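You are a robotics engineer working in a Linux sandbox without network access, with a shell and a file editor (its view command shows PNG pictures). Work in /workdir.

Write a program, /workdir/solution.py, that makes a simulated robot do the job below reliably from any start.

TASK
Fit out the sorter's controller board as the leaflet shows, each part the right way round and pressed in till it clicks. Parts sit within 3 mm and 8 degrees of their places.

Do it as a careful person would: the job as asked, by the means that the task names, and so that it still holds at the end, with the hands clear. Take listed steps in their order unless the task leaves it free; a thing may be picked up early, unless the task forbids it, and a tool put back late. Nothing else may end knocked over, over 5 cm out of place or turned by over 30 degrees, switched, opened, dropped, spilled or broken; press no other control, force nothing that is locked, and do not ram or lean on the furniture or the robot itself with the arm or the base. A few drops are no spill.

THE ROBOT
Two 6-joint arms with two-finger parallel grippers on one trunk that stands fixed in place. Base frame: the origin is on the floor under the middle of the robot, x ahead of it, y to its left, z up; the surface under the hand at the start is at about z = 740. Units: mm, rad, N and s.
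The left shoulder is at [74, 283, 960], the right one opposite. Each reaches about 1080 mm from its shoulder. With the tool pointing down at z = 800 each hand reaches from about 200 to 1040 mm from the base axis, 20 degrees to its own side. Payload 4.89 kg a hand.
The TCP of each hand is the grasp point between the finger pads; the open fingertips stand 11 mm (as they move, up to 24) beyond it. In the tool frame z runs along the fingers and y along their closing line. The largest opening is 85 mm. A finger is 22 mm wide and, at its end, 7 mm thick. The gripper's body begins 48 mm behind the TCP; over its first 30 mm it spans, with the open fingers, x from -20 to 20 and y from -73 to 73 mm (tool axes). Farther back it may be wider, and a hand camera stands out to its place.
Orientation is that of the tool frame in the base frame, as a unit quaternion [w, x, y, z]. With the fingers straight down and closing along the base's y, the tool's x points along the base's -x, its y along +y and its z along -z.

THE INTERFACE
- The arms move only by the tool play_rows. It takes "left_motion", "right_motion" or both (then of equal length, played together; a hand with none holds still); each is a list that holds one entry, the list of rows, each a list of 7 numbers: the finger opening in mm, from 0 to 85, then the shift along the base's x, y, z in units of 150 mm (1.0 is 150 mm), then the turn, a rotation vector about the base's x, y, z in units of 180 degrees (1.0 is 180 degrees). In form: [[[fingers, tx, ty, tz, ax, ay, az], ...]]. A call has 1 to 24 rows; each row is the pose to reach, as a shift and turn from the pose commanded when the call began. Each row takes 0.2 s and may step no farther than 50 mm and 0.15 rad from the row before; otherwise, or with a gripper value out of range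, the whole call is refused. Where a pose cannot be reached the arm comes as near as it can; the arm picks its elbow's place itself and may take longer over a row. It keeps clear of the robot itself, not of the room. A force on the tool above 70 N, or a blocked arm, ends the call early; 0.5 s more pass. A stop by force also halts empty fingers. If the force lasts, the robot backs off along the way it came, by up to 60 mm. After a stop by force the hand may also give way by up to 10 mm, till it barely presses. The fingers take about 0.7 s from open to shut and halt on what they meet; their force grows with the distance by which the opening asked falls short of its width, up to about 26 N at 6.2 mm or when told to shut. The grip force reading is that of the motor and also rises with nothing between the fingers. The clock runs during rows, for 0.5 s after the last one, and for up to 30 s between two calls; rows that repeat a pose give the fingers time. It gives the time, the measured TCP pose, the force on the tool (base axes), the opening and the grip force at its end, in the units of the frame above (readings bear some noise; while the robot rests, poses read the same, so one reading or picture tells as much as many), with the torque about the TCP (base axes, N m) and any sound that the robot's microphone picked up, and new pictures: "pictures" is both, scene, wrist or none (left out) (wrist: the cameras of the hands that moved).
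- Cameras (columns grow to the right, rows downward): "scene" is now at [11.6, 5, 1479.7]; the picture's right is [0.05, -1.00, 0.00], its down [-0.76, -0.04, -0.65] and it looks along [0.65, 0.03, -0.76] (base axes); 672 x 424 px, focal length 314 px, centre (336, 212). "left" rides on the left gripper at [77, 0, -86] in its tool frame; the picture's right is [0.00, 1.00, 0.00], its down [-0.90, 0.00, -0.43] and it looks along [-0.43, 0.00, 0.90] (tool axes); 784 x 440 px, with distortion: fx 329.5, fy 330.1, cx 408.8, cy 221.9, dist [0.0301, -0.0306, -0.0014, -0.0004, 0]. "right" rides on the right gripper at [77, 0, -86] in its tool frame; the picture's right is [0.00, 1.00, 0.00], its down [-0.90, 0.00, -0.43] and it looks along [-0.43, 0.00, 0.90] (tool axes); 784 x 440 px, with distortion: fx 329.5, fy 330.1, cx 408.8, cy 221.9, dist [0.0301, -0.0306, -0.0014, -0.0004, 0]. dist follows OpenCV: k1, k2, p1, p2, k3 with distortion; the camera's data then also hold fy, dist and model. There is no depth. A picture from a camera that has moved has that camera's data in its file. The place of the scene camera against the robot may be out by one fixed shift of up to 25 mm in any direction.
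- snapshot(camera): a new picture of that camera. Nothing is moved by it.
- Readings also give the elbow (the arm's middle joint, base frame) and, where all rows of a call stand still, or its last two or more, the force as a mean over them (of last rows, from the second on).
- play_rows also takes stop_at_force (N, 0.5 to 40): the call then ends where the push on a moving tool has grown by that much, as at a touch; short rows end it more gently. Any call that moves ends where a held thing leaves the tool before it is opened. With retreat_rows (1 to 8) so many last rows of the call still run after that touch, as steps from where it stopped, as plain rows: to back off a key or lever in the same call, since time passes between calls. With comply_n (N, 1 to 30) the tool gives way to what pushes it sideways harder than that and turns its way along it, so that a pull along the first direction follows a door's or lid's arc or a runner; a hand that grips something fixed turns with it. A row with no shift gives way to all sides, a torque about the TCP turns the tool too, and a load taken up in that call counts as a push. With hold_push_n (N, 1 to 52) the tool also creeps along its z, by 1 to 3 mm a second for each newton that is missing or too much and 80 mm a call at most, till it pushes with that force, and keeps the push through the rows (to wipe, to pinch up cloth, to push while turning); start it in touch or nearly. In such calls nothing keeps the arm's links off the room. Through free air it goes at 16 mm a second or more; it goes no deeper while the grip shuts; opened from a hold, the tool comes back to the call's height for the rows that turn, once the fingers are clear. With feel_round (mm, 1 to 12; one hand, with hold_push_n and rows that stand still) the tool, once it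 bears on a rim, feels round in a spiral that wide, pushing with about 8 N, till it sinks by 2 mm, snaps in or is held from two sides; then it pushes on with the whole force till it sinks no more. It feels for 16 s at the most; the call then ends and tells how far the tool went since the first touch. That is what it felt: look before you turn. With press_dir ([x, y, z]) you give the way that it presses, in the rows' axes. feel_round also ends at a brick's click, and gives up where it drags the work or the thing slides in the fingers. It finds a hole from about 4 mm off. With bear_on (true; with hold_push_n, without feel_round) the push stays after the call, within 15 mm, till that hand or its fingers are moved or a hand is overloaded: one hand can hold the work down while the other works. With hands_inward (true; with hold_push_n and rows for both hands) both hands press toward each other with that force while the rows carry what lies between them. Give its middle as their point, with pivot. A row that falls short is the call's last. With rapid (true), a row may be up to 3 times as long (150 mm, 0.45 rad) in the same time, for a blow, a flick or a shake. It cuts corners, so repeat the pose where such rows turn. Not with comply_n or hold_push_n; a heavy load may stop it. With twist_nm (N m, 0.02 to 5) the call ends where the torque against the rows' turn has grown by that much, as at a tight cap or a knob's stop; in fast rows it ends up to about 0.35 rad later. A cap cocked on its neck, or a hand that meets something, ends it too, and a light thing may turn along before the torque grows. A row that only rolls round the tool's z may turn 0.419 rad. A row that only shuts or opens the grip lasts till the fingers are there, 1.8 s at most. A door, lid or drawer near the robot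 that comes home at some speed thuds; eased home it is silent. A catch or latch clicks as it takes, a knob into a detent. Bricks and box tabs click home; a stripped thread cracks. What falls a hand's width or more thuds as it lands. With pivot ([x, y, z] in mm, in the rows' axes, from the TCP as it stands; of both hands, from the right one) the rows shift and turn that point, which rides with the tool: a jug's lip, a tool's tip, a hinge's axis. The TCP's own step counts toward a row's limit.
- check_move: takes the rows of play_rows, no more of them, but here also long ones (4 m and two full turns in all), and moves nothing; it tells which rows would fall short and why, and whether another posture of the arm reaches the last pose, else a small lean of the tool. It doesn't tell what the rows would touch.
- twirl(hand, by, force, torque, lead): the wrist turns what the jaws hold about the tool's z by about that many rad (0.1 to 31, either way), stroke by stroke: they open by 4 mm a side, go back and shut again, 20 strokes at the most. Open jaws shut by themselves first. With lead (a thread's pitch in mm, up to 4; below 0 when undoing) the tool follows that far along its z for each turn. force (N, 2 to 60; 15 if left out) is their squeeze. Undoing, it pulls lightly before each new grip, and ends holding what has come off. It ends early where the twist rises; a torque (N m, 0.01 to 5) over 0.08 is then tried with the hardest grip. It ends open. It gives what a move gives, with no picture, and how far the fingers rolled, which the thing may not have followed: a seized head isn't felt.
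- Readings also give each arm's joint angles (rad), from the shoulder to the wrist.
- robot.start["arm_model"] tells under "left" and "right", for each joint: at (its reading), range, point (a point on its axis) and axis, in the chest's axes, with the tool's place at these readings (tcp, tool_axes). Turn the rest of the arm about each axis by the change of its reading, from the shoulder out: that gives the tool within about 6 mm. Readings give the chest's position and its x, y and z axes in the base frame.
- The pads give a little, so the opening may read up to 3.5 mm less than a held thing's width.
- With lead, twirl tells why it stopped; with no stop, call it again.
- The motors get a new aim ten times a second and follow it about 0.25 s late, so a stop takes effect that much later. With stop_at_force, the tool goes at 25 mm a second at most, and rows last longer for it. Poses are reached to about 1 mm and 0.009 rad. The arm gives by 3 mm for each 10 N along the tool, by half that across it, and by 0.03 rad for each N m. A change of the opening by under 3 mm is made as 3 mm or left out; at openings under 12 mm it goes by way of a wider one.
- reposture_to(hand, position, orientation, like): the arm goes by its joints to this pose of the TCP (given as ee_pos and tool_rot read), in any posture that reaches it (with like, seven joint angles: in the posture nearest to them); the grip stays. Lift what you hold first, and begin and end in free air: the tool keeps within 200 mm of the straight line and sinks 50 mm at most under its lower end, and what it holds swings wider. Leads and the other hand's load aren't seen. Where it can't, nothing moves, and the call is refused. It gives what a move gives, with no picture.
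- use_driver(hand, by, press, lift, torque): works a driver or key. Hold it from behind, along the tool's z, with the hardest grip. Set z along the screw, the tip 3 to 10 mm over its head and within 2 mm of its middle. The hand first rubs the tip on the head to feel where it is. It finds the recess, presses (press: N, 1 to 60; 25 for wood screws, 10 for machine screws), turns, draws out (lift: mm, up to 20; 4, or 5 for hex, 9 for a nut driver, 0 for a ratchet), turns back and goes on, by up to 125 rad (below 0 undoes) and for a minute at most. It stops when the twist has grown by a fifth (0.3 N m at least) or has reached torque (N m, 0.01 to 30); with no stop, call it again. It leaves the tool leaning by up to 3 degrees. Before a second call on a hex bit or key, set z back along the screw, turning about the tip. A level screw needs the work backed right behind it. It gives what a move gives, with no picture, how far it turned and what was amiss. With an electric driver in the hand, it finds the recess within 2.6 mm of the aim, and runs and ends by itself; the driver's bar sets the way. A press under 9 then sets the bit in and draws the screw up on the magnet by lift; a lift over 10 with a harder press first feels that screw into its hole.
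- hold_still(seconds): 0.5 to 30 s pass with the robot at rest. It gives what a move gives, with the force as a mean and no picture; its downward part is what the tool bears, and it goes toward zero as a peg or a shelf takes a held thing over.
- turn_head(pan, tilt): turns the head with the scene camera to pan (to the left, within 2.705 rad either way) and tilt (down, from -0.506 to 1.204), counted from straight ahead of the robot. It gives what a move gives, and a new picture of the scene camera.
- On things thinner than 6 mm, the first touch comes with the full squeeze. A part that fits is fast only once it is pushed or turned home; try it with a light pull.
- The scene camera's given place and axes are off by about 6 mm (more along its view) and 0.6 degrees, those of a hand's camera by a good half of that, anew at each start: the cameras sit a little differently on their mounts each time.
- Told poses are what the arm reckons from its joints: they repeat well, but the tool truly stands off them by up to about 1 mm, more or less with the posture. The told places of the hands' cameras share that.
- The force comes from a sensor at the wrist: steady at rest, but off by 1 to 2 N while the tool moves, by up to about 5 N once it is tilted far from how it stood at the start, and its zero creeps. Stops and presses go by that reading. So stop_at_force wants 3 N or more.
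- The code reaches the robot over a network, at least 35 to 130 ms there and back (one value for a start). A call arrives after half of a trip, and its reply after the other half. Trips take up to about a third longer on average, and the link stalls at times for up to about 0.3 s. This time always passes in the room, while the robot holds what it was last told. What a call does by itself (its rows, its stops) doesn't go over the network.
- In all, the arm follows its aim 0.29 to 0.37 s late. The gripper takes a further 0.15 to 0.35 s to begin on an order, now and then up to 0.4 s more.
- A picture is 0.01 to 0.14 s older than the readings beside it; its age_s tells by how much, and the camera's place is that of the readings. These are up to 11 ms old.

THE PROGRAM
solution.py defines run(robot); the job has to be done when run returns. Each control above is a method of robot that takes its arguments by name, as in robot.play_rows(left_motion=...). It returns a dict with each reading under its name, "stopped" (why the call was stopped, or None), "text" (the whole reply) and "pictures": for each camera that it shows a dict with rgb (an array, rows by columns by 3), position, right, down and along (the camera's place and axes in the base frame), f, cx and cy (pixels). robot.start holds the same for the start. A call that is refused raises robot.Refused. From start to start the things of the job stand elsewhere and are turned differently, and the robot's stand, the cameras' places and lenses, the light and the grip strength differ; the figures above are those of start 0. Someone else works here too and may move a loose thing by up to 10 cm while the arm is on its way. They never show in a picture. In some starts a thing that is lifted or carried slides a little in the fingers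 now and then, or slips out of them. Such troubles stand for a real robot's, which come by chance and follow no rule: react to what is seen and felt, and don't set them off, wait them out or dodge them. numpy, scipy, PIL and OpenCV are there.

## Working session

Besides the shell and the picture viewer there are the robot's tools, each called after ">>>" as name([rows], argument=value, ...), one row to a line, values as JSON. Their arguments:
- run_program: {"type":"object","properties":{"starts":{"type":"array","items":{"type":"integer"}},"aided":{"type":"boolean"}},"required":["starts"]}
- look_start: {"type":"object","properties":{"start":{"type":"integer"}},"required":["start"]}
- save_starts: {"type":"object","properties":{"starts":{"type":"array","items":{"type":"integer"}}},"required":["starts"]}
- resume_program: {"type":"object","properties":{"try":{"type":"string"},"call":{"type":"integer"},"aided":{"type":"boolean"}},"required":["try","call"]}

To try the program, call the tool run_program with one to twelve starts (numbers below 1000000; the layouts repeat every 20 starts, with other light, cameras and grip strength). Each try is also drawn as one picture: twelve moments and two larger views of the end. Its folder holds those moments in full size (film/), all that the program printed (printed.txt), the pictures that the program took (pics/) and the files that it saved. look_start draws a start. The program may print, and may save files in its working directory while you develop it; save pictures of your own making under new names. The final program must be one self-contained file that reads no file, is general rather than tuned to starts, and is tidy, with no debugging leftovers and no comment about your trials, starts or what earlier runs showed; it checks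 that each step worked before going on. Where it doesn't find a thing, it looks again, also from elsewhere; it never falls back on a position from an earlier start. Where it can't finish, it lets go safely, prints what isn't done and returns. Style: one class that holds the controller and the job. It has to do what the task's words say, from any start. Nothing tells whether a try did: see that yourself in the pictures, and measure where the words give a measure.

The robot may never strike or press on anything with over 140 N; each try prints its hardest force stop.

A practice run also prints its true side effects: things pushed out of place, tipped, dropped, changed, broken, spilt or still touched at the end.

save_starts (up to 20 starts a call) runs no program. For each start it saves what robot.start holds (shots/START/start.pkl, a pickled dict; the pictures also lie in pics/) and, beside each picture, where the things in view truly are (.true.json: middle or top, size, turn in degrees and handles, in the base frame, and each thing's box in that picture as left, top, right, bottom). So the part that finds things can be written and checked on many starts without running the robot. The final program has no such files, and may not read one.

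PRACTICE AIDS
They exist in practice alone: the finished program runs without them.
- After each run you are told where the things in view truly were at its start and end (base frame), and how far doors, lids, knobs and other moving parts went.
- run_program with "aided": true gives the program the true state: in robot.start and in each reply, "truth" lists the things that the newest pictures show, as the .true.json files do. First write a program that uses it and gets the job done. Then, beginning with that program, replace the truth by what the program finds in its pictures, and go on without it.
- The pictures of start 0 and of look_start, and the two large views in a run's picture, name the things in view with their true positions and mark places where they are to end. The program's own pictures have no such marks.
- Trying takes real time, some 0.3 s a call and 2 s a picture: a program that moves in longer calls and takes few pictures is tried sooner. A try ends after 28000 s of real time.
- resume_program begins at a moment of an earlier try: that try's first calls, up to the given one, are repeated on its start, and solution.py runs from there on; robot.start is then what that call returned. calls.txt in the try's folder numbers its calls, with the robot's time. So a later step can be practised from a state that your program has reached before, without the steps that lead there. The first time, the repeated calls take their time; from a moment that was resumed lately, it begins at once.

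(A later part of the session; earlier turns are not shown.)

```bash
cd /workdir; cat src/f_job.py
```

```text
# ---------------------------------------------------------------- the controller and the job

CRUISE = 105.0
DOWN = turn('z', 90) @ TOP
BOARD_LOOKS = [(260, 0, 25), (190, -65, 45), (190, 0, -5), (190, 65, 45), (175, 0, 55)]
SIDE_LOOKS = [(280, -90, 0), (300, 30, -65), (280, 130, 0), (300, 30, 65), (300, 20, 0)]
WIDE_LOOKS = [(330, -200, 0), (330, 20, 50), (330, 150, 0), (250, 20, -50), (70, 130, 0), (60, -30, 0), (90, -260, 0)]
CLOSE_LOOKS = [(-80, 60), (0, 0), (80, 60)]
MEETING, FRONT, SEATED = (0, -190), -145, 0.3
ATTEMPTS = (20, 28)


class GiveUp(Exception):
    """The step at hand can't be done as it was planned."""


TROUBLES = (GiveUp, ArithmeticError, LookupError, ValueError, cv2.error)


class BoardFitter:
    """Poses are in the kit's frame, as each arm reckons it; only aim, kit and tool are in the base frame."""

    def __init__(self, robot):
        self.robot, self.reply = robot, robot.start
        self.aim = {hand: self.tool(hand) for hand in HANDS}
        self.gap = {hand: min(85.0, self.width(hand)) for hand in HANDS}
        self.told_mount = {hand: inverse(self.tool(hand)) @ make_view(robot.start['pictures'][hand]).pose
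                           for hand in HANDS}
        self.mount = dict(self.told_mount)
        self.kit = {hand: shift(650, 0, 748) @ turn('z', -90) for hand in HANDS}
        self.tint = {hand: np.zeros(2) for hand in HANDS}
        self.board = np.eye(4)
        self.readings = dict.fromkeys(HANDS, 1)
        self.held, self.loose, self.done, self.attempts = {}, [], set(), [0] * len(PLACES)
        self.felt, self.leads, self.tried, self.misses = [], [], [], []
        self.step, self.most, self.surveys, self.clicked, self.in_doubt = None, 0, 0, False, False

    # ------------------------------------------------------------ moving

    def tool(self, hand):
        w, x, y, z = self.reply[hand + '_tool_rot']
        return frame(Rotation.from_quat([x, y, z, w]).as_matrix(), self.reply[hand + '_ee_pos'])

    def width(self, hand):
        return self.reply[hand + '_width']

    def reached(self, hand):
        return inverse(self.kit[hand]) @ self.tool(hand)

    def aimed(self, hand):
        return inverse(self.kit[hand]) @ self.aim[hand]

    def play(self, tracks, rest=0, pictures=None, **options):
        """Play each hand's rows of poses in the base frame; gives whether they ran to their end."""
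        count = max(map(len, tracks.values())) + rest
        tracks = {hand: track + track[-1:] * (count - len(track)) for hand, track in tracks.items()}
        for first in range(0, count, 24):
            parts = {hand: [self.aim[hand]] + track[first:first + 24] for hand, track in tracks.items()}
            motions = {hand + '_motion': [[[float(self.gap[hand]), *((pose - part[0])[:3, 3] / 150).tolist(),
                                            *(step_of(pose @ inverse(part[0]))[3:] / math.pi).tolist()]
                                           for pose in part[1:]]] for hand, part in parts.items()}
            if pictures and first + 24 >= count:
                motions['pictures'] = pictures
            try:
                self.reply = self.robot.play_rows(**motions, **options)
            except self.robot.Refused as refusal:
                raise GiveUp(f'a move was refused: {refusal}') from refusal
            heard = self.reply.get('heard') or ''
            self.clicked |= 'snap' in heard or 'click' in heard
            self.in_doubt |= 'pop' in heard
            if self.reply['stopped'] or self.reply.get('heard'): dbg('   stop', self.reply['stopped'], 'heard', self.reply.get('heard'))  # DBG
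            for hand, part in parts.items():
                self.follow(hand, part[-1], self.reply['stopped'] or 'hold_push_n' in options)
            self.check_held()
            if self.reply['stopped']:
                return False
        return True

    def follow(self, hand, aim, cut_short):
        """Keep track of the commanded pose, from which rows are counted and about which the readings scatter."""
        tool, load = self.tool(hand), np.linalg.norm(self.reply[hand + '_ft_force'])
        length, degrees = apart(aim, tool)
        if cut_short or length > 2.5 + 0.4 * load or degrees > 1.5 + 0.1 * load:
            self.aim[hand], self.readings[hand] = tool, 1
        elif load > 7:
            self.aim[hand] = aim
        else:
            self.readings[hand] = min(self.readings[hand] + 1, 10)
            self.aim[hand] = aim @ nudge(step_of(inverse(aim) @ tool) / self.readings[hand])

    def check_held(self):
        for hand, held in list(self.held.items()):
            if self.width(hand) < max(1.5, held.width - 6):
                self.let_go(hand, frame(None, self.reached(hand)[:3, 3] * (1, 1, 0)))
                dbg('  SLIP at', np.round(self.reached(hand)[:3, 3]), 't', self.reply['clock'])  # DBG
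                raise GiveUp(f'the {held.name} slipped out of the fingers')

    def let_go(self, hand, pose):
        """Count a part that was held among the loose ones again."""
        self.loose.append(SimpleNamespace(name=self.held.pop(hand).name, pose=pose, quality=1.0, score=100.0))
        self.surveys, self.misses = 0, []

    def in_hand(self, hand):
        """The pose of the part that a hand holds."""
        return self.reached(hand) @ inverse(tool_of(self.held[hand]))

    def line(self, hand, *legs):
        """Rows along straight legs, each a pose and the longest step towards it."""
        track = [self.aim[hand]]
        for pose, step in legs:
            track += glide(hand, track[-1], self.kit[hand] @ pose, step)
        return track[1:]

    def move(self, hand, *legs, **options):
        return self.play({hand: self.line(hand, *legs)}, **options)

    def set_fingers(self, hand, gap, **options):
        self.gap[hand] = gap
        self.play({hand: [self.aim[hand]]}, rest=1, **options)

    def clears_leaflet(self, pose, gap, margin):
        points = np.vstack([finger_shape(round(gap)).points[::5], WRIST.points])
        return distance(LEAFLET, apply(inverse(LEAFLET_POSE) @ pose, points)).min() > margin

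    def can_reach(self, hand, pose, gap, margin=4.0):
        return reaches(hand, self.kit[hand] @ pose, self.kit[hand][2, 3]) and self.clears_leaflet(pose, gap, margin)

    def route(self, hand, goal):
        """Rows that go up, across over everything on the table, and down to the goal."""
        start, kit = self.aimed(hand), self.kit[hand]
        gap = self.width(hand) if hand in self.held else max(self.width(hand), self.gap[hand])
        for height, back in itertools.product((CRUISE, 170, 240, 330), (0, 60)):
            over = [shift(0, -back, max(0, height - pose[2, 3])) @ pose for pose in (start, goal)]
            across = glide(hand, kit @ over[0], kit @ over[1], 45.0)
            if all(self.clears_leaflet(inverse(kit) @ pose, gap, 8.0) for pose in across[:-1]):
                up, down = (glide(hand, kit @ a, kit @ b, 45.0) if apart(a, b)[0] > 0.01 else []
                            for a, b in ((start, over[0]), (over[1], goal)))
                return up + across + down
        raise GiveUp('there is no way past the leaflet')

    def travel(self, goals, **options):
        """Bring each hand to its goal through free air."""
        for _ in range(3):
            arrived = self.play({hand: self.route(hand, goal) for hand, goal in goals.items()}, **options)
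            if arrived and all(np.less(apart(self.reached(hand), goal), 3).all() for hand, goal in goals.items()):
                return
            dbg('   short', {h: np.round(apart(self.reached(h), g), 1) for h, g in goals.items()}, self.reply['text'][:200])  # DBG
        raise GiveUp('a hand did not get where it was sent')

    def home(self, hand):
        return inverse(self.kit[hand]) @ shift(420, SIDE[hand] * 400, self.kit[hand][2, 3] + 200) @ TOP

    def send(self, hand, goal, **options):
        """Bring one hand to its goal and the other out of its way."""
        other = OTHER[hand]
        if apart(self.aimed(other), self.home(other))[0] > 20:
            if math.dist(self.aimed(other)[:2, 3], goal[:2, 3]) < 330 or SIDE[hand] * (self.aimed(other) - goal)[0, 3] < 100:
                self.travel({other: self.home(other)})
            else:
                return self.travel({other: self.home(other), hand: goal}, **options)
        return self.travel({hand: goal}, **options)

    # ------------------------------------------------------------ looking

    def view(self, hand, fingers=True):
        """The picture that this hand's camera took with the last move, less the leaflet and the hand's own fingers."""
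        if hand not in (self.reply.get('pictures') or {}):
            raise GiveUp('a picture is missing')
        view = make_view(self.reply['pictures'][hand])
        view.hand, view.tint = hand, self.tint[hand]
        view.tool = frame(view.pose[:3, :3] @ self.told_mount[hand][:3, :3].T, self.reply[hand + '_ee_pos'])
        view.pose = inverse(self.kit[hand]) @ view.tool @ self.mount[hand]
        if fingers:
            blank(view, finger_solids(self.width(hand)), view.pose @ inverse(self.mount[hand]))
        return view

    def held_views(self, holder):
        """Both hands' last pictures, for a look at what one holds: only what lies behind the fingers is left out."""
        fingers = {hand: (finger_shape(round(self.width(hand))), self.reached(hand)) for hand in HANDS}
        return [changed(self.view(hand, False), shaded=True, doubt=0.3 if hand == holder else 1.0,
                        blockers=[fingers[h] for h in {hand, holder}]) for hand in (holder, OTHER[holder])]

    def vantage(self, hand, target, far, yaw=0, pitch=25.0, aside=(0, 0)):
        """A tool pose whose camera looks at target from that far, pitched from the vertical towards yaw
        and then shifted aside, or as near to that as the arm and the leaflet allow."""
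        lean = math.degrees(math.acos(self.mount[hand][2, 2]))
        for share, more in sorted(itertools.product((1, 0.8, 0.6, 0.3, 0), range(0, 41, 8)),
                                  key=lambda choice: choice[1] - 40 * choice[0]):
            pose = turn('z', share * yaw) @ turn('x', min(pitch + more, 60) - lean) @ DOWN
            camera = pose @ self.mount[hand]
            pose = shift(*(target - far * camera[:3, 2] - camera[:3, 3] + (aside[0], share * aside[1], 0))) @ pose
            pose[2, 3] = max(pose[2, 3], 90)
            if self.can_reach(hand, pose, self.gap[hand], 10.0):
                return pose
        raise GiveUp('a place to look at is out of reach')

    def find_kit(self):
        """Find the kit roughly with the head's camera, turning the head if need be."""
        picture = self.reply['pictures']['scene']
        for pan, tilt in ((0, 0.9), (0.45, 0.9), (-0.45, 0.9), (0, 0.6), (0, 0.9)):
            view = make_view(picture)
            kit, _ = match_kit(view, self.kit['left'], (360, 200), 320, 4, range(-40, 41, 4), [0])
            kit, score = match_kit(view, kit, (360, 200), 24, 4, range(-3, 4), [0])
            if score > 0.4:
                self.kit = {hand: kit for hand in HANDS}
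                return
            self.travel({hand: self.home(hand) for hand in HANDS})
            self.reply = self.robot.turn_head(pan=pan, tilt=tilt)
            picture = self.reply['pictures']['scene']
        raise GiveUp('the board was not found')

    def calibrate(self):
        """Each hand in turn looks at the board from all sides, while the other looks over its half of the table."""
        views = []
        for hand in HANDS:
            other, sightings = OTHER[hand], []
            for (far, yaw, pitch), (x, y, side_yaw) in zip(BOARD_LOOKS, SIDE_LOOKS):
                self.travel({hand: self.vantage(hand, (0, 0, BOARD_TOP), far, yaw, pitch),
                             other: self.vantage(other, (SIDE[hand] * x, y, 0), 280, side_yaw)}, rest=1, pictures='wrist')
                view = self.view(hand)
                views += [view, self.view(other)]
                seen, share = sight_board(view, np.eye(4), 20 if sightings else 60)
                if share > 0.45:
                    sightings.append((view.tool, inverse(view.pose) @ seen))
                    self.kit[hand] = self.kit[hand] @ seen
            if len(sightings) < 4:
                raise GiveUp('the board could not be measured')
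            self.mount[hand], self.kit[hand] = solve_mount(sightings, self.mount[hand])
            if hand == HANDS[0]:
                self.kit[other] = self.kit[hand]
        for view in views:
            view.pose = inverse(self.kit[view.hand]) @ view.tool @ self.mount[view.hand]
            blank(view, LEAFLET.solids, LEAFLET_POSE)
        for hand in HANDS:
            self.tint[hand][:] = measure_tint([view for view in views if view.hand == hand])
        return views

    def wanted(self):
        return [name for index, (name, _, _) in enumerate(PLACES) if index not in self.done]

    def ground(self):
        return make_ground([PLACES[index] for index in self.done])

    def look_at(self, hand, spot, far, **options):
        self.send(hand, self.vantage(hand, spot, far, **options), rest=1, pictures='wrist')
        view = self.view(hand)
        blank(view, LEAFLET.solids, LEAFLET_POSE)
        return view

    def survey(self, name):
        """Look over the whole table anew, and for this part in particular."""
        views, self.misses = [], []
        self.surveys += 1
        for hand in HANDS:
            self.gap[hand] = 85.0
            views += [self.look_at(hand, (-SIDE[hand] * x, y, 0), 290, yaw=SIDE[hand] * yaw) for x, y, yaw in WIDE_LOOKS]
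        self.loose = find_parts(self.wanted(), views, np.array([0, -40]), (500, 350), 30, self.ground())
        if not any(part.name == name and part.quality > SURE for part in self.loose):
            self.loose = distinct(self.loose + comb(name, views, (0, -40), (500, 350), self.ground()))
        dbg('  survey', [(p.name, round(p.quality, 2), np.round(middle_of(p)).tolist()) for p in self.loose if p.name == name])  # DBG

    def trust(self, part):
        """How well a part was seen, less something for each time that it was reached for there in vain."""
        return part.quality - 0.1 * sum(math.dist(spot, middle_of(part)) < 10 for spot in self.misses)

    def look_closely(self, guess, least):
        """Look from three sides where a part is thought to be; gives it if it is there, and notes what else shows."""
        name, spot, ground, wanted = guess.name, middle_of(guess), self.ground(), self.wanted()
        hand = 'left' if spot[0] < 0 else 'right'
        self.loose = [part for part in self.loose if part is not guess]
        self.gap[hand] = 40.0
        views = [self.look_at(hand, spot, 195, aside=aside)
                 for aside in CLOSE_LOOKS[::1 if self.aimed(hand)[0, 3] < spot[0] else -1]]
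        near = distinct(find_parts(wanted, views, spot, 60, 2, ground)
                        + identify([kind for kind in wanted if sign_of(kind) == sign_of(name)], spot, views, ground))
< truncated lines 278-522 >
...dle_of(part))
        seen = judged(part.name, plan.pose, [patch], np.repeat([0.7, 0.015], 3), 0.8)
        dbg(f'  pre {seen.quality:.2f}', np.round(middle_of(seen) - middle_of(part), 1)); show('pre', [patch.view], [seen])  # DBG
        if seen.sight < 1:
            return plan.pose
        if seen.quality < 0.3:
            self.misses.append(middle_of(part))
            raise GiveUp(f'the {part.name} has moved')
        return shift(*(middle_of(seen) - middle_of(part)) * (1, 1, 0)) @ plan.pose

    def shove(self, part, plan):
        """Feel for the ground beside a part with the shut fingers, and push the part along just above it."""
        hand, tool = plan.hand, self.approach(part, plan) @ tool_of(plan.grip)
        if not self.move(hand, (shift(0, 0, 6) @ tool, 5), (shift(0, 0, -2.5) @ tool, 1.2), rest=1, stop_at_force=3):
            tool[2, 3] = self.reached(hand)[2, 3] + 1.3
        dbg('  shove touch', np.round((self.reached(hand) - plan.pose @ tool_of(plan.grip))[:3, 3], 1), self.reply[hand + '_ft_force'])  # DBG
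        self.move(hand, (tool, 5))
        self.move(hand, (shift(*plan.slide) @ tool, 4), rest=1, stop_at_force=8)
        slide = (self.reached(hand) - tool)[:3, 3]
        dbg('  shoved', np.round(slide, 1), np.round(plan.slide, 1), self.reply[hand + '_ft_force'])  # DBG
        back = shift(*-3 * unit(plan.slide)) @ self.aimed(hand)
        self.move(hand, (back, 5), (shift(0, 0, 45) @ back, 15))
        part.pose = shift(*slide - 4 * unit(plan.slide)) @ part.pose

    def pick(self, part, plan):
        hand, grip, name = plan.hand, plan.grip, part.name
        pose = self.approach(part, plan)
        tool, flat = pose @ tool_of(grip), grip.room < 1.2 and 'fuse' in name
        arrived = self.move(hand, (tool @ shift(0, 0, -7), 5), (tool @ shift(0, 0, 3 * flat), 1.5), rest=1, stop_at_force=5)
        short = -(inverse(tool) @ self.reached(hand))[2, 3]
        dbg(f'  down arrived {arrived} short {short:.1f} room {grip.room:.1f} F', self.reply[hand + '_ft_force'])  # DBG
        if not arrived and short > (1.8 if flat else 3.5):
            tips = [(0, side * (grip.gap + PAD_THICKNESS) / 2, tip_depth(grip.gap)) for side in (-1, 1)]
            self.felt += [rod(x, y, 5, TABLE, z) for x, y, z in apply(self.reached(hand), tips)]
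            self.move(hand, (tool @ shift(0, 0, -45), 15))
            raise GiveUp(f'something is in the way at the {name}')
        if not arrived or flat:
            self.move(hand, (tool @ shift(0, 0, -short - 0.7), 5))
        self.grasp(hand, name, pose, grip)
        self.loose = [other for other in self.loose if not overlap(other, part)]
        self.move(hand, (shift(0, 0, 12) @ self.aimed(hand), 6), (shift(0, 0, 40) @ self.aimed(hand), 28))

    def note_held(self, hand, name, pose):
        held = self.held[hand]
        self.held[hand] = changed(held, name=name, tips=inverse(pose) @ self.reached(hand) @ shift(0, 0, tip_depth(held.width)))

    def measure_held(self, hand, names=(), turned_round=False):
        """Bring the grip on a held part up to date from both hands' pictures, if they show it well.

        Gives the part's pose as the other hand reckons it."""
        guess, tool, views = self.in_hand(hand), self.reached(hand), self.held_views(hand)
        seen = max((find_held(name, ways_held(name, guess, tool)[-1 if turned_round else 0:], tool, views)
                    for name in names or [self.held[hand].name]), key=lambda part: part.worth)
        dbg(f'  held {hand} {seen.name} q {seen.quality:.2f} moved', np.round(step_of(inverse(guess) @ seen.pose) * (1, 1, 1, 57.3, 57.3, 57.3), 1)); show('held', views, [seen])  # DBG
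        if seen.quality < 0.2:
            return guess
        self.note_held(hand, seen.name, seen.pose)
        return shift(*seen.drifts[1]) @ seen.pose

    def hand_over(self, giver, take, index):
        """Pass a part to the other hand."""
        taker, name = OTHER[giver], PLACES[index][0]
        self.part_company()
        meeting, self.gap[taker] = self.meeting(giver, self.held[giver], take), take.gap
        for _ in range(3):
            if meeting is None:
                raise GiveUp(f'the {name} lies badly in the fingers')
            self.travel({giver: meeting @ tool_of(self.held[giver]), taker: meeting @ tool_of(take) @ shift(0, 0, -150)})
            self.play({giver: [self.aim[giver]], taker: self.line(taker, (meeting @ tool_of(take) @ shift(0, 0, -45), 45))},
                      rest=1, pictures='wrist')
            pose = self.measure_held(giver)
            takes = sorted(self.takes(taker, index, self.held[giver]),
                           key=lambda grip: apart(pose @ grip.tips, self.aimed(taker))[1] > 60)
            take, meeting = self.best_take(giver, self.held[giver], takes, 2.0)
            if take and apart(pose @ tool_of(take), self.aimed(taker))[1] < 25:
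                break
            self.move(taker, (self.aimed(taker) @ shift(0, 0, -105), 45))
        else:
            raise GiveUp(f'the {name} keeps turning in the fingers')
        tool, self.gap[taker] = pose @ tool_of(take), take.gap
        self.move(taker, (tool @ shift(0, 0, -26), 15))
        self.move(taker, (tool @ shift(0, 0, -6), 5), (tool, 2), rest=1, stop_at_force=5)
        dbg('  take', np.round(take.tips[:3, 3], 1), np.round(step_of(inverse(tool) @ self.reached(taker))[:3], 1))  # DBG
        if apart(tool, self.reached(taker))[0] > 3.5:
            self.move(taker, (tool @ shift(0, 0, -45), 15))
            raise GiveUp(f'the other hand did not get round the {name}')
        self.grasp(taker, name, pose, take)
        self.set_fingers(giver, self.held.pop(giver).width + 8)
        back = [(self.aimed(giver) @ shift(0, 0, -length), step) for length, step in ((24, 12), (42, 18))]
        self.play({giver: self.line(giver, *back), taker: [self.aim[taker]]}, rest=1, pictures='wrist')
        self.measure_held(taker)

    def inspect(self, hand, turned_round=False):
        """Show a part that is held by its top to the other hand's camera, which sees its pins from the side."""
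        held, other = self.held[hand], OTHER[hand]
        for side in (-90, 90):
            looking = changed(held, tips=frame(held.tips[:3, :3]) @ turn('z', side) @ turn('y', -90) @ shift(0, 0, -40))
            meeting = self.meeting(other, looking, held)
            if meeting is not None:
                break
        else:
            raise GiveUp(f'the {held.name} cannot be shown to the other camera')
        self.gap[other] = 50.0
        self.travel({hand: meeting @ tool_of(held), other: meeting @ tool_of(looking) @ shift(0, 0, -110)})
        self.play({hand: [self.aim[hand]], other: self.line(other, (meeting @ tool_of(looking), 45))}, rest=1, pictures='wrist')
        self.measure_held(hand, {name for name in self.wanted() if sign_of(name) == sign_of(held.name)}, turned_round)

    def part_company(self):
        """Draw an empty hand back from the other one."""
        for hand in HANDS:
            if hand not in self.held and math.dist(*(self.aimed(h)[:3, 3] for h in HANDS)) < 150:
                self.move(hand, (self.aimed(hand) @ shift(0, 0, -110), 45))

    def lay_down(self, hand):
        held = self.held[hand]
        tool, _ = self.laying(hand, held.name, held, *self.clearing(hand))
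        if tool is None:
            raise GiveUp(f'there is no place to lay the {held.name}')
        self.send(hand, shift(0, 0, 25) @ tool)
        self.move(hand, (shift(0, 0, 6) @ tool, 5), (shift(0, 0, -3) @ tool, 1.5), stop_at_force=4)
        self.let_go(hand, self.in_hand(hand))
        self.set_fingers(hand, held.width + 16)
        self.move(hand, (self.aimed(hand) @ shift(0, 0, -55), 15))

    def take_aim(self, hand, index):
        """Hold the part over its socket, and measure both in one picture."""
        held, seat = self.held[hand], self.seat(index)
        if held.name != PLACES[index][0]:
            raise GiveUp(f'this is the {held.name}')
        if not (self.can_press(hand, index, held) and with_room([held], seat, self.terrain(seat[:3, 3]), 0)):
            raise GiveUp(f'the {held.name} cannot be pressed in as it is held')
        self.part_company()
        self.send(hand, seat @ shift(0, 0, 30) @ tool_of(held), rest=1, pictures='wrist')
        guess = self.in_hand(hand)
        parts = [(SHAPES[PLACES[i][0]], self.seat(i)) for i in self.done] + [(SHAPES[held.name], guess)]
        board, share, _ = fit_edges(BOARD, self.board, [past(self.view(hand), parts)], (4, 3, 2, 1.5),
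                                    (1.5, 1.5, 0.3, 0.001, 0.001, 0.01))
        dbg(f'  aim board {share:.2f}', np.round(step_of(board)[[0, 1, 2, 5]] * (1, 1, 1, 57.3), 2)); show('aim', [self.view(hand)], [SimpleNamespace(name=held.name, pose=guess)])  # DBG
        if share > 0.35:
            self.board = board

    def press_in(self, hand, index):
        """Press the held part into its socket, feeling for it if it bears on the rim; gives whether it clicked."""
        def at(height):
            return self.seat(index) @ shift(0, 0, height) @ tool_of(self.held[hand])

        def note(tag): dbg(f'  {tag}', np.round((inverse(self.seat(index)) @ self.in_hand(hand))[:3, 3], 1), 'F', self.reply[hand + '_ft_force'], self.clicked)  # DBG
        self.clicked = False
        self.move(hand, (at(PIN + 8), 10), rest=1)
        if self.move(hand, (at(PIN + 3), 2.5), (at(-1), 1.2), stop_at_force=14):
            note('first')  # DBG
            self.move(hand, (at(-8), 1.4), rest=1, stop_at_force=12)
        note('push')  # DBG
        if not self.clicked:
            self.move(hand, (shift(0, 0, 1.5) @ self.reached(hand), 5))
            self.play({hand: [self.aim[hand]]}, rest=3, hold_push_n=30, feel_round=3,
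                      press_dir=(-self.kit[hand][:3, 2]).tolist())
            note('felt')  # DBG
        return self.clicked

    def insert(self, hand, index):
        name = PLACES[index][0]
        for attempt in range(3):
            if attempt:
                self.inspect(hand, turned_round=attempt == 2)
            self.take_aim(hand, index)
            if self.press_in(hand, index):
                break
            self.move(hand, (shift(0, 0, 12) @ self.aimed(hand), 4), (shift(0, 0, 40) @ self.aimed(hand), 28))
        else:
            raise GiveUp(f'the {name} would not click in')
        self.done.add(index)
        gap, pull = max(self.held.pop(hand).width + 6, 12.5), 4 - self.reply[hand + '_ft_force'][2]
        if pull > 0:
            self.move(hand, (shift(0, 0, -0.3 * pull) @ self.aimed(hand), 2), rest=1)
        self.set_fingers(hand, gap)
        self.move(hand, (self.aimed(hand) @ shift(0, 0, -16), 8), (self.aimed(hand) @ shift(0, 0, -45), 30),
                  rest=1, pictures='wrist')
        dbg(f'  seated {self.seat_quality(index, [changed(self.view(hand), shaded=True)], 0.8):.2f}'); show('sat', [self.view(hand)], [SimpleNamespace(name=name, pose=self.seat(index))])  # DBG
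        self.in_doubt |= self.seat_quality(index, [changed(self.view(hand), shaded=True)], 0.8) < SEATED

    # ------------------------------------------------------------ the job

    def recover(self):
        """Part the hands and lay down whatever is held."""
        for _ in range(3):
            try:
                self.part_company()
                for hand in list(self.held):
                    self.lay_down(hand)
                return
            except TROUBLES as trouble:
                print(f'While laying down: {trouble}.')

    def advance(self, index):
        """Find the part for a place and fit it, or bring it where the fingers can get at it better."""
        part = self.locate(PLACES[index][0])
        plan = self.plan(part, index)
        dbg(f'  plan {plan.way} {plan.hand} hold {getattr(plan.grip, "hold", 0):.1f} gap {plan.grip.gap:.0f} tips', np.round(plan.grip.tips[:3, 3], 1), np.round(plan.grip.tips[:3, 2], 2), hasattr(plan, 'take') and (round(plan.take.hold, 1), np.round(plan.take.tips[:3, 3], 1)))  # DBG
        self.tried.append(plan)
        plan.lifted = False
        if plan.way == 'shove':
            return self.shove(part, plan)
        self.pick(part, plan)
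        plan.lifted = True
        if plan.way == 'lay down':
            return self.lay_down(plan.hand)
        if plan.way == 'press':
            self.inspect(plan.hand)
            return self.insert(plan.hand, index)
        giver, taker = plan.hand, OTHER[plan.hand]
        self.hand_over(giver, plan.take, index)
        if from_above(self.held[taker]):
            return self.insert(taker, index)
        take, _ = self.best_take(taker, self.held[taker], self.takes(giver, index, self.held[taker]), 2.5)
        if not take or take.hold < 3:
            self.part_company()
            return self.lay_down(taker)
        self.hand_over(taker, take, index)
        return self.insert(giver, index)

    def next_step(self):
        """The first of the leaflet's steps that is still to do and has attempts left."""
        steps = [index for index in range(len(PLACES)) if index not in self.done and self.attempts[index] < self.most]
        steps = [i for i in steps if not ONLY or PLACES[i][0] in ONLY]  # DBG
        return steps[0] if steps else None

    def attempt(self, index):
        if index != self.step:
            self.step, self.surveys, self.felt, self.tried, self.misses = index, 0, [], [], []
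        self.attempts[index] += 1
        dbg(f'== {index} {PLACES[index][0]} t={self.reply["clock"]:.0f}')  # DBG
        self.advance(index)

    def work(self, most):
        """Go through the steps in their order, and look the board over when in doubt and after the last one."""
        self.most, self.step = most, None
        while not self.held and (self.in_doubt or self.next_step() is not None):
            try:
                if self.in_doubt:
                    self.review()
                else:
                    self.attempt(self.next_step())
                    self.in_doubt |= self.next_step() is None
            except TROUBLES as trouble:
                dbg('  !!', trouble if isinstance(trouble, GiveUp) else 'BUG ' + __import__('traceback').format_exc())  # DBG
                print(f'Setback: {trouble}.')
                self.recover()

    def run(self):
        try:
            self.find_kit()
            self.loose = find_parts(self.wanted(), self.calibrate(), np.array([0, 40]), (470, 280), 24, self.ground())
            for most in ATTEMPTS:
                self.work(most)
        except TROUBLES as trouble:
            print(f'Stopped: {trouble}.')
        self.recover()
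        with contextlib.suppress(GiveUp):
            self.travel({hand: self.home(hand) for hand in HANDS})
        print('Not fitted: ' + ', '.join(self.wanted()) if self.wanted() else 'All parts are fitted.')


ONLY = []  # DBG
def run(robot):
    BoardFitter(robot).run()
```

```bash
cd /workdir; sed -n 270,525p src/f_job.py
```

```text
        name, spot, ground, wanted = guess.name, middle_of(guess), self.ground(), self.wanted()
        hand = 'left' if spot[0] < 0 else 'right'
        self.loose = [part for part in self.loose if part is not guess]
        self.gap[hand] = 40.0
        views = [self.look_at(hand, spot, 195, aside=aside)
                 for aside in CLOSE_LOOKS[::1 if self.aimed(hand)[0, 3] < spot[0] else -1]]
        near = distinct(find_parts(wanted, views, spot, 60, 2, ground)
                        + identify([kind for kind in wanted if sign_of(kind) == sign_of(name)], spot, views, ground))
        for part in self.loose:
            part.quality *= 0.5 if np.abs(middle_of(part) - spot).max() < 52 else 1
        self.loose = distinct(self.loose + near)
        found = [part for part in near
                 if part.name == name and self.trust(part) > least and math.dist(middle_of(part), spot) < 40]
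        dbg('  near', np.round(spot), [(p.name, round(p.quality, 2), np.round(middle_of(p)).tolist()) for p in near]); show('loc', views, found[:1] or near[:1], spot)  # DBG
        if found:
            self.leads = find_leads(found[0], views)
            return found[0]
        self.loose = [part for part in self.loose if part.name != name or math.dist(middle_of(part), spot) > 10]
        if self.trust(guess) > SURE:
            wider = find_parts([name], views, spot, 140, 6, ground)
            if not any(part.quality > SURE for part in wider):
                wider += comb(name, views, spot, (108, 108), ground)
            dbg('  wider', [(p.name, round(p.quality, 2), np.round(middle_of(p)).tolist()) for p in wider])  # DBG
            self.loose = distinct(self.loose + wider)
        return None

    def locate(self, name):
        """Look closely where such a part was seen last, then around there, then all over the table."""
        while True:
            least = 0.44 if self.surveys < 2 else 0.3
            for _ in range(4):
                known = [part for part in self.loose if part.name == name and self.trust(part) > least - 0.1]
                likeliest = max(known, key=lambda part: self.trust(part) + 0.1 * on_board(part), default=None)
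                part = likeliest and self.look_closely(likeliest, least)
                if part:
                    return part
            if self.surveys == 2:
                self.attempts[self.step] = self.most
                raise GiveUp(f'no {name} was found')
            self.survey(name)

    def seat_quality(self, index, views, hidden):
        """How well the pictures bear out that a part sits in its socket."""
        name, seat = PLACES[index][0], self.seat(index)
        others = make_ground([PLACES[i] for i in self.done if i != index])
        patches = patches_at(apply(seat, SHAPES[name].middle), views, others)
        return judged(name, seat, patches, np.repeat([0.4, 0.01], 3), hidden).quality if patches else 0.0

    def review(self):
        """Look the board over, and strike off the parts that don't sit in their sockets."""
        views, self.in_doubt = [], False
        for hand in HANDS:
            self.gap[hand] = 85.0
            views += [self.look_at(hand, (-SIDE[hand] * 65, 10, SOCKET_TOP), 195, aside=aside) for aside in CLOSE_LOOKS]
        dbg('  review', [(i, round(self.seat_quality(i, views, 0.3), 2)) for i in sorted(self.done)]); show('rev', views, [], np.array([0, 0, 20.]))  # DBG
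        for index in [index for index in self.done if self.seat_quality(index, views, 0.3) < SEATED]:
            print(f'Setback: the {PLACES[index][0]} does not sit in its socket.')
            self.done.remove(index)
            self.loose.append(SimpleNamespace(name=PLACES[index][0], pose=self.seat(index), quality=1.0, score=100.0))

    # ------------------------------------------------------------ planning

    def seat(self, index):
        name, x, y = PLACES[index]
        return self.board @ shift(x, y, SOCKET_TOP + (KNOB_RISE if name == 'knob' else 0))

    def terrain(self, centre, but=None):
        """All that stands around centre, but for one loose part."""
        things = [([MAT] + HOLDER_SOLIDS + self.felt, np.eye(4)), ([PLATE] + BOARD_SOLIDS + CAPACITORS, self.board)]
        things += [(SOLIDS[PLACES[index][0]], self.seat(index)) for index in self.done]
        wanted = self.wanted()
        for name in [held.name for held in self.held.values()] + ([but.name] if but else []):
            if name in wanted:
                wanted.remove(name)
        for part in sorted(self.loose, key=lambda part: -part.quality):
            if part.name in wanted and part.quality > 0.35 and not (but and overlap(part, but)):
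                wanted.remove(part.name)
                things.append((SOLIDS[part.name], part.pose))
        return make_terrain(things, centre, self.leads)

    def can_press(self, hand, index, grip):
        return all(self.can_reach(hand, self.seat(index) @ shift(0, 0, z) @ tool_of(grip), grip.gap) for z in (-8, 60))

    def pressing_grips(self, hand, index, but=None):
        """The grips by which this hand can press a part into that place; the best first."""
        seat, reach = self.seat(index), {}
        for grip in with_room(top_grips(PLACES[index][0]), seat, self.terrain(seat[:3, 3], but), 1.5):
            for way in both_ways(grip):
                key = tuple(np.round(way.tips[:3, :3], 2).ravel())
                if key not in reach:
                    reach[key] = self.can_press(hand, index, way)
                if reach[key]:
                    yield way

    def takes(self, hand, index, give, but=None):
        """The grips by which this hand could take a part that the other one holds like that."""
        return side_grips(PLACES[index][0]) if from_below(give) else few(self.pressing_grips(hand, index, but))

    def can_pick(self, hand, pose, grip, terrain):
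        tool = pose @ tool_of(grip)
        return wrist_clear(tool, terrain) and all(self.can_reach(hand, tool @ shift(0, 0, -back), grip.gap, 3.0)
                                                  for back in (0, 45))

    def meeting(self, giver, give, take):
        """Where a part is held for both hands to get at it with these grips, if there is such a pose."""
        for lift, yaw in itertools.product((75, 110, 150), (0, 20, -20, 40, -40)):
            pose = shift(*MEETING, lift) @ turn('z', yaw) @ meeting_turn(giver, give, take)
            tools = {giver: pose @ tool_of(give), OTHER[giver]: pose @ tool_of(take)}
            if all(apply(tool, WRIST.corners)[:, 2].min() > 45 and self.can_reach(hand, tool @ shift(0, 0, -back), 40)
                   for hand, tool in tools.items() for back in (0, 60, 150)):
                return pose
        return None

    def best_take(self, giver, give, takes, room):
        """The best of these grips that the other hand can get while giver holds the part, and where they meet."""
        barred = []
        for take in itertools.compress(takes, fingers_clear(give, takes, room) if takes else []):
            if not any(alike(take, other) for other in barred):
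                meeting = self.meeting(giver, give, take) if hands_clear(give, take) else None
                if meeting is not None:
                    return take, meeting
                barred.append(take)
        return None, None

    def fresh(self, grips):
        """These grips, with those like the ones that were tried in vain put further down."""
        def blame(grip):
            return sum(0.1 if plan.lifted else 0.4 for plan in self.tried for way in both_ways(grip)
                       if alike(way, plan.grip) and math.dist(way.tips[:3, 3], plan.grip.tips[:3, 3]) < 4)

        return sorted((changed(grip, hold=grip.hold - blame(grip)) for grip in grips), key=lambda grip: -grip.hold)

    def plan_press(self, part, index, terrain):
        """Plans that pick an upright part by its top, to press it in at once."""
        pressing = {hand: [changed(grip, hold=grip.hold - 0.25 * max(0, 4 - grip.bite))
                           for grip in self.pressing_grips(hand, index, part)] for hand in HANDS}
        for hand, twin in itertools.product(HANDS, twins(part.name) if part.pose[2, 2] > 0.6 else []):
            pose = part.pose @ twin
            for grip in self.fresh(with_room(pressing[hand], pose, terrain, 0.8)):
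                if self.can_pick(hand, pose, grip, terrain):
                    facing = (pose @ grip.tips)[:3, 0] @ DOWN[:3, 0]
                    yield SimpleNamespace(way='press', hand=hand, pose=pose, grip=grip, worth=grip.hold + 0.05 * facing)
                    break

    def plan_handover(self, part, index, picking, terrain):
        """Plans that pick a part so that the other hand can take it by its top.

        One that lies on its top, and that laying down does not tip over, is first taken from the side."""
        stays = part.name in ('display', 'processor') or any(plan.way == 'lay down' for plan in self.tried[-1:])
        for hand, below in itertools.product(HANDS, {False, stays}):
            grips = [grip for grip in picking if from_below(grip) == below and not from_above(grip)]
            takes, best = grips and self.takes(OTHER[hand], index, grips[0], part), -math.inf
            for grip in first_of(grips, by_offset=True) if takes else []:
                firm = grip.hold + 2 * min(grip.hold, 2.7) - 3 * below
                if firm + 1.5 * takes[0].hold + 0.2 < best:
                    break
                gives = [give for give in both_ways(grip) if self.can_pick(hand, part.pose, give, terrain)]
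                clear = list(itertools.compress(takes, fingers_clear(grip, takes, 2.5))) if gives else []
                for give in gives if clear else []:
                    worth = firm + 0.3 * (give.tips[2, 0] < 0)
                    take = worth + 1.5 * clear[0].hold > best and self.best_take(hand, give, clear, 2.5)[0]
                    if take:
                        best = max(best, worth + 1.5 * take.hold)
                        yield SimpleNamespace(way='hand over', hand=hand, pose=part.pose, grip=give, take=take,
                                              worth=worth + 1.5 * take.hold)

    def clearing(self, hand, but=None):
        """A bare spot on the table in front of the mat, and the terrain around it."""
        others = [middle_of(part)[:2] for part in self.loose if part is not but] + [np.array([1e4, 0])]
        spot = max(((-SIDE[hand] * x, y) for x in (70, 140, 0, 210) for y in (-215, -170)),
                   key=lambda spot: min(90, *(math.dist(spot, other) for other in others)))
        return spot, self.terrain(spot, but)

    def laying(self, hand, name, grip, spot, terrain):
        """Where the tool lets go of a part at a spot, leaning so that the part lies low and not on its top;
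        with how badly it does that."""
        bulk = np.vstack([apply(inverse(tool_of(grip)), SHAPES[name].corners), finger_shape(round(grip.width)).corners])
        choices = []
        for lean in range(-30, 51, 5):
            tool = DOWN @ turn('y', lean)
            tool[2, 3] = TABLE - apply(tool, bulk)[:, 2].min()
            pose = tool @ inverse(tool_of(grip))
            cost = apply(pose, SHAPES[name].middle)[2] + 60 * max(0, -pose[2, 2]) + 0.05 * abs(lean)
            if apply(tool, WRIST.corners)[:, 2].min() > 5:
                choices += [(cost + 0.001 * abs(yaw), shift(*spot, 0) @ turn('z', yaw) @ tool)
                            for yaw in range(-135, 136, 45)]
        return next(((tool, cost) for cost, tool in sorted(choices, key=lambda choice: choice[0])
                     if wrist_clear(tool, terrain) and self.can_reach(hand, tool, grip.width)), (None, math.inf))

    def plan_lay_down(self, part, picking, terrain):
        """Plans that pick a part in any way, to lay it down in the clear."""
        for hand in HANDS:
            clearing = self.clearing(hand, part)
            for way in itertools.chain(*map(both_ways, first_of(picking, by_offset=False))):
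                if self.can_pick(hand, part.pose, way, terrain):
                    worth = way.hold - 0.1 * self.laying(hand, part.name, way, *clearing)[1]
                    yield SimpleNamespace(way='lay down', hand=hand, pose=part.pose, grip=way, worth=worth)

    def plan_shove(self, part, terrain):
        """A plan that pushes a part away from what crowds it, if possible in a way not tried yet."""
        def worth(plan):
            return plan.worth - sum(unit(old.slide) @ unit(plan.slide) > 0.95 for old in self.tried if old.way == 'shove')

        for plan in sorted(shoves(part.name, part.pose, terrain), key=worth, reverse=True)[:100]:
            ways = sorted(both_ways(plan.grip), key=lambda way: -(part.pose @ way.tips)[:3, 0] @ plan.slide)
            for hand, grip in itertools.product(HANDS[::1 if part.pose[0, 3] < 0 else -1], ways):
                if all(self.can_pick(hand, shift(*share * plan.slide) @ part.pose, grip, terrain) for share in (0, 1)):
                    return changed(plan, hand=hand, grip=grip)
        return None

    def plan(self, part, index):
        """What to do with a part: press it in at once, hand it over, or first get it into the clear."""
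        def best(plans):
            return max(plans, key=lambda plan: plan.worth - 0.001 * SIDE[plan.hand] * part.pose[0, 3], default=None)

        terrain, before = self.terrain(middle_of(part), part), [plan.way for plan in self.tried[-2:]]
        plan = before != ['press', 'press'] and best(self.plan_press(part, index, terrain))
        if plan:
            return plan
        picking = self.fresh(picking_grips(part.name, part.pose, terrain))
        plan, aside = best(self.plan_handover(part, index, picking, terrain)), best(self.plan_lay_down(part, picking, terrain))
        if not plan or aside and part.pose[1, 3] > FRONT and plan.grip.hold < min(1.9, aside.grip.hold - 0.5):
            plan = aside
        if not plan or plan.grip.hold < 1.9 and before != ['shove', 'shove']:
            plan = self.plan_shove(part, terrain) or plan
        if not plan:
            self.felt = []
            self.misses.append(middle_of(part))
            raise GiveUp(f'the fingers have no room at the {part.name}')
        return plan

    # ------------------------------------------------------------ handling

    def grasp(self, hand, name, pose, grip):
        """Shut the fingers on a part at pose and check that they got it as planned."""
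        self.set_fingers(hand, 0.0)
        dbg(f'  grasp {hand} width {self.width(hand):.1f} / {grip.width:.1f} F', self.reply[hand + '_ft_force'])  # DBG
        if not -2.8 < self.width(hand) - grip.width < 2.4:
            self.misses.append(apply(pose, SHAPES[name].middle))
            self.set_fingers(hand, grip.gap)
            self.move(hand, (self.aimed(hand) @ shift(0, 0, -45), 15))
            raise GiveUp(f'the fingers did not get the {name} as planned')
        off = (inverse(pose @ tool_of(grip)) @ self.reached(hand))[:3, 3]
        tips = grip.tips @ shift(off[0], 0, off[2])
        if is_round(name) and abs(tips[2, 1]) < 0.5:
            tips = turn('z', math.degrees(math.atan2(tips[0, 1], tips[1, 1]))) @ tips
        self.held[hand] = changed(grip, name=name, tips=tips)

    def approach(self, part, plan):
        """Stop short of a part and see that it still lies there; gives its pose."""
        self.gap[plan.hand] = plan.grip.gap
        self.send(plan.hand, plan.pose @ tool_of(plan.grip) @ shift(0, 0, -45), rest=1, pictures='wrist')
        patch = make_patch(changed(self.view(plan.hand), shaded=True), middle_of(part))
        seen = judged(part.name, plan.pose, [patch], np.repeat([0.7, 0.015], 3), 0.8)
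        dbg(f'  pre {seen.quality:.2f}', np.round(middle_of(seen) - middle_of(part), 1)); show('pre', [patch.view], [seen])  # DBG
        if seen.sight < 1:
```

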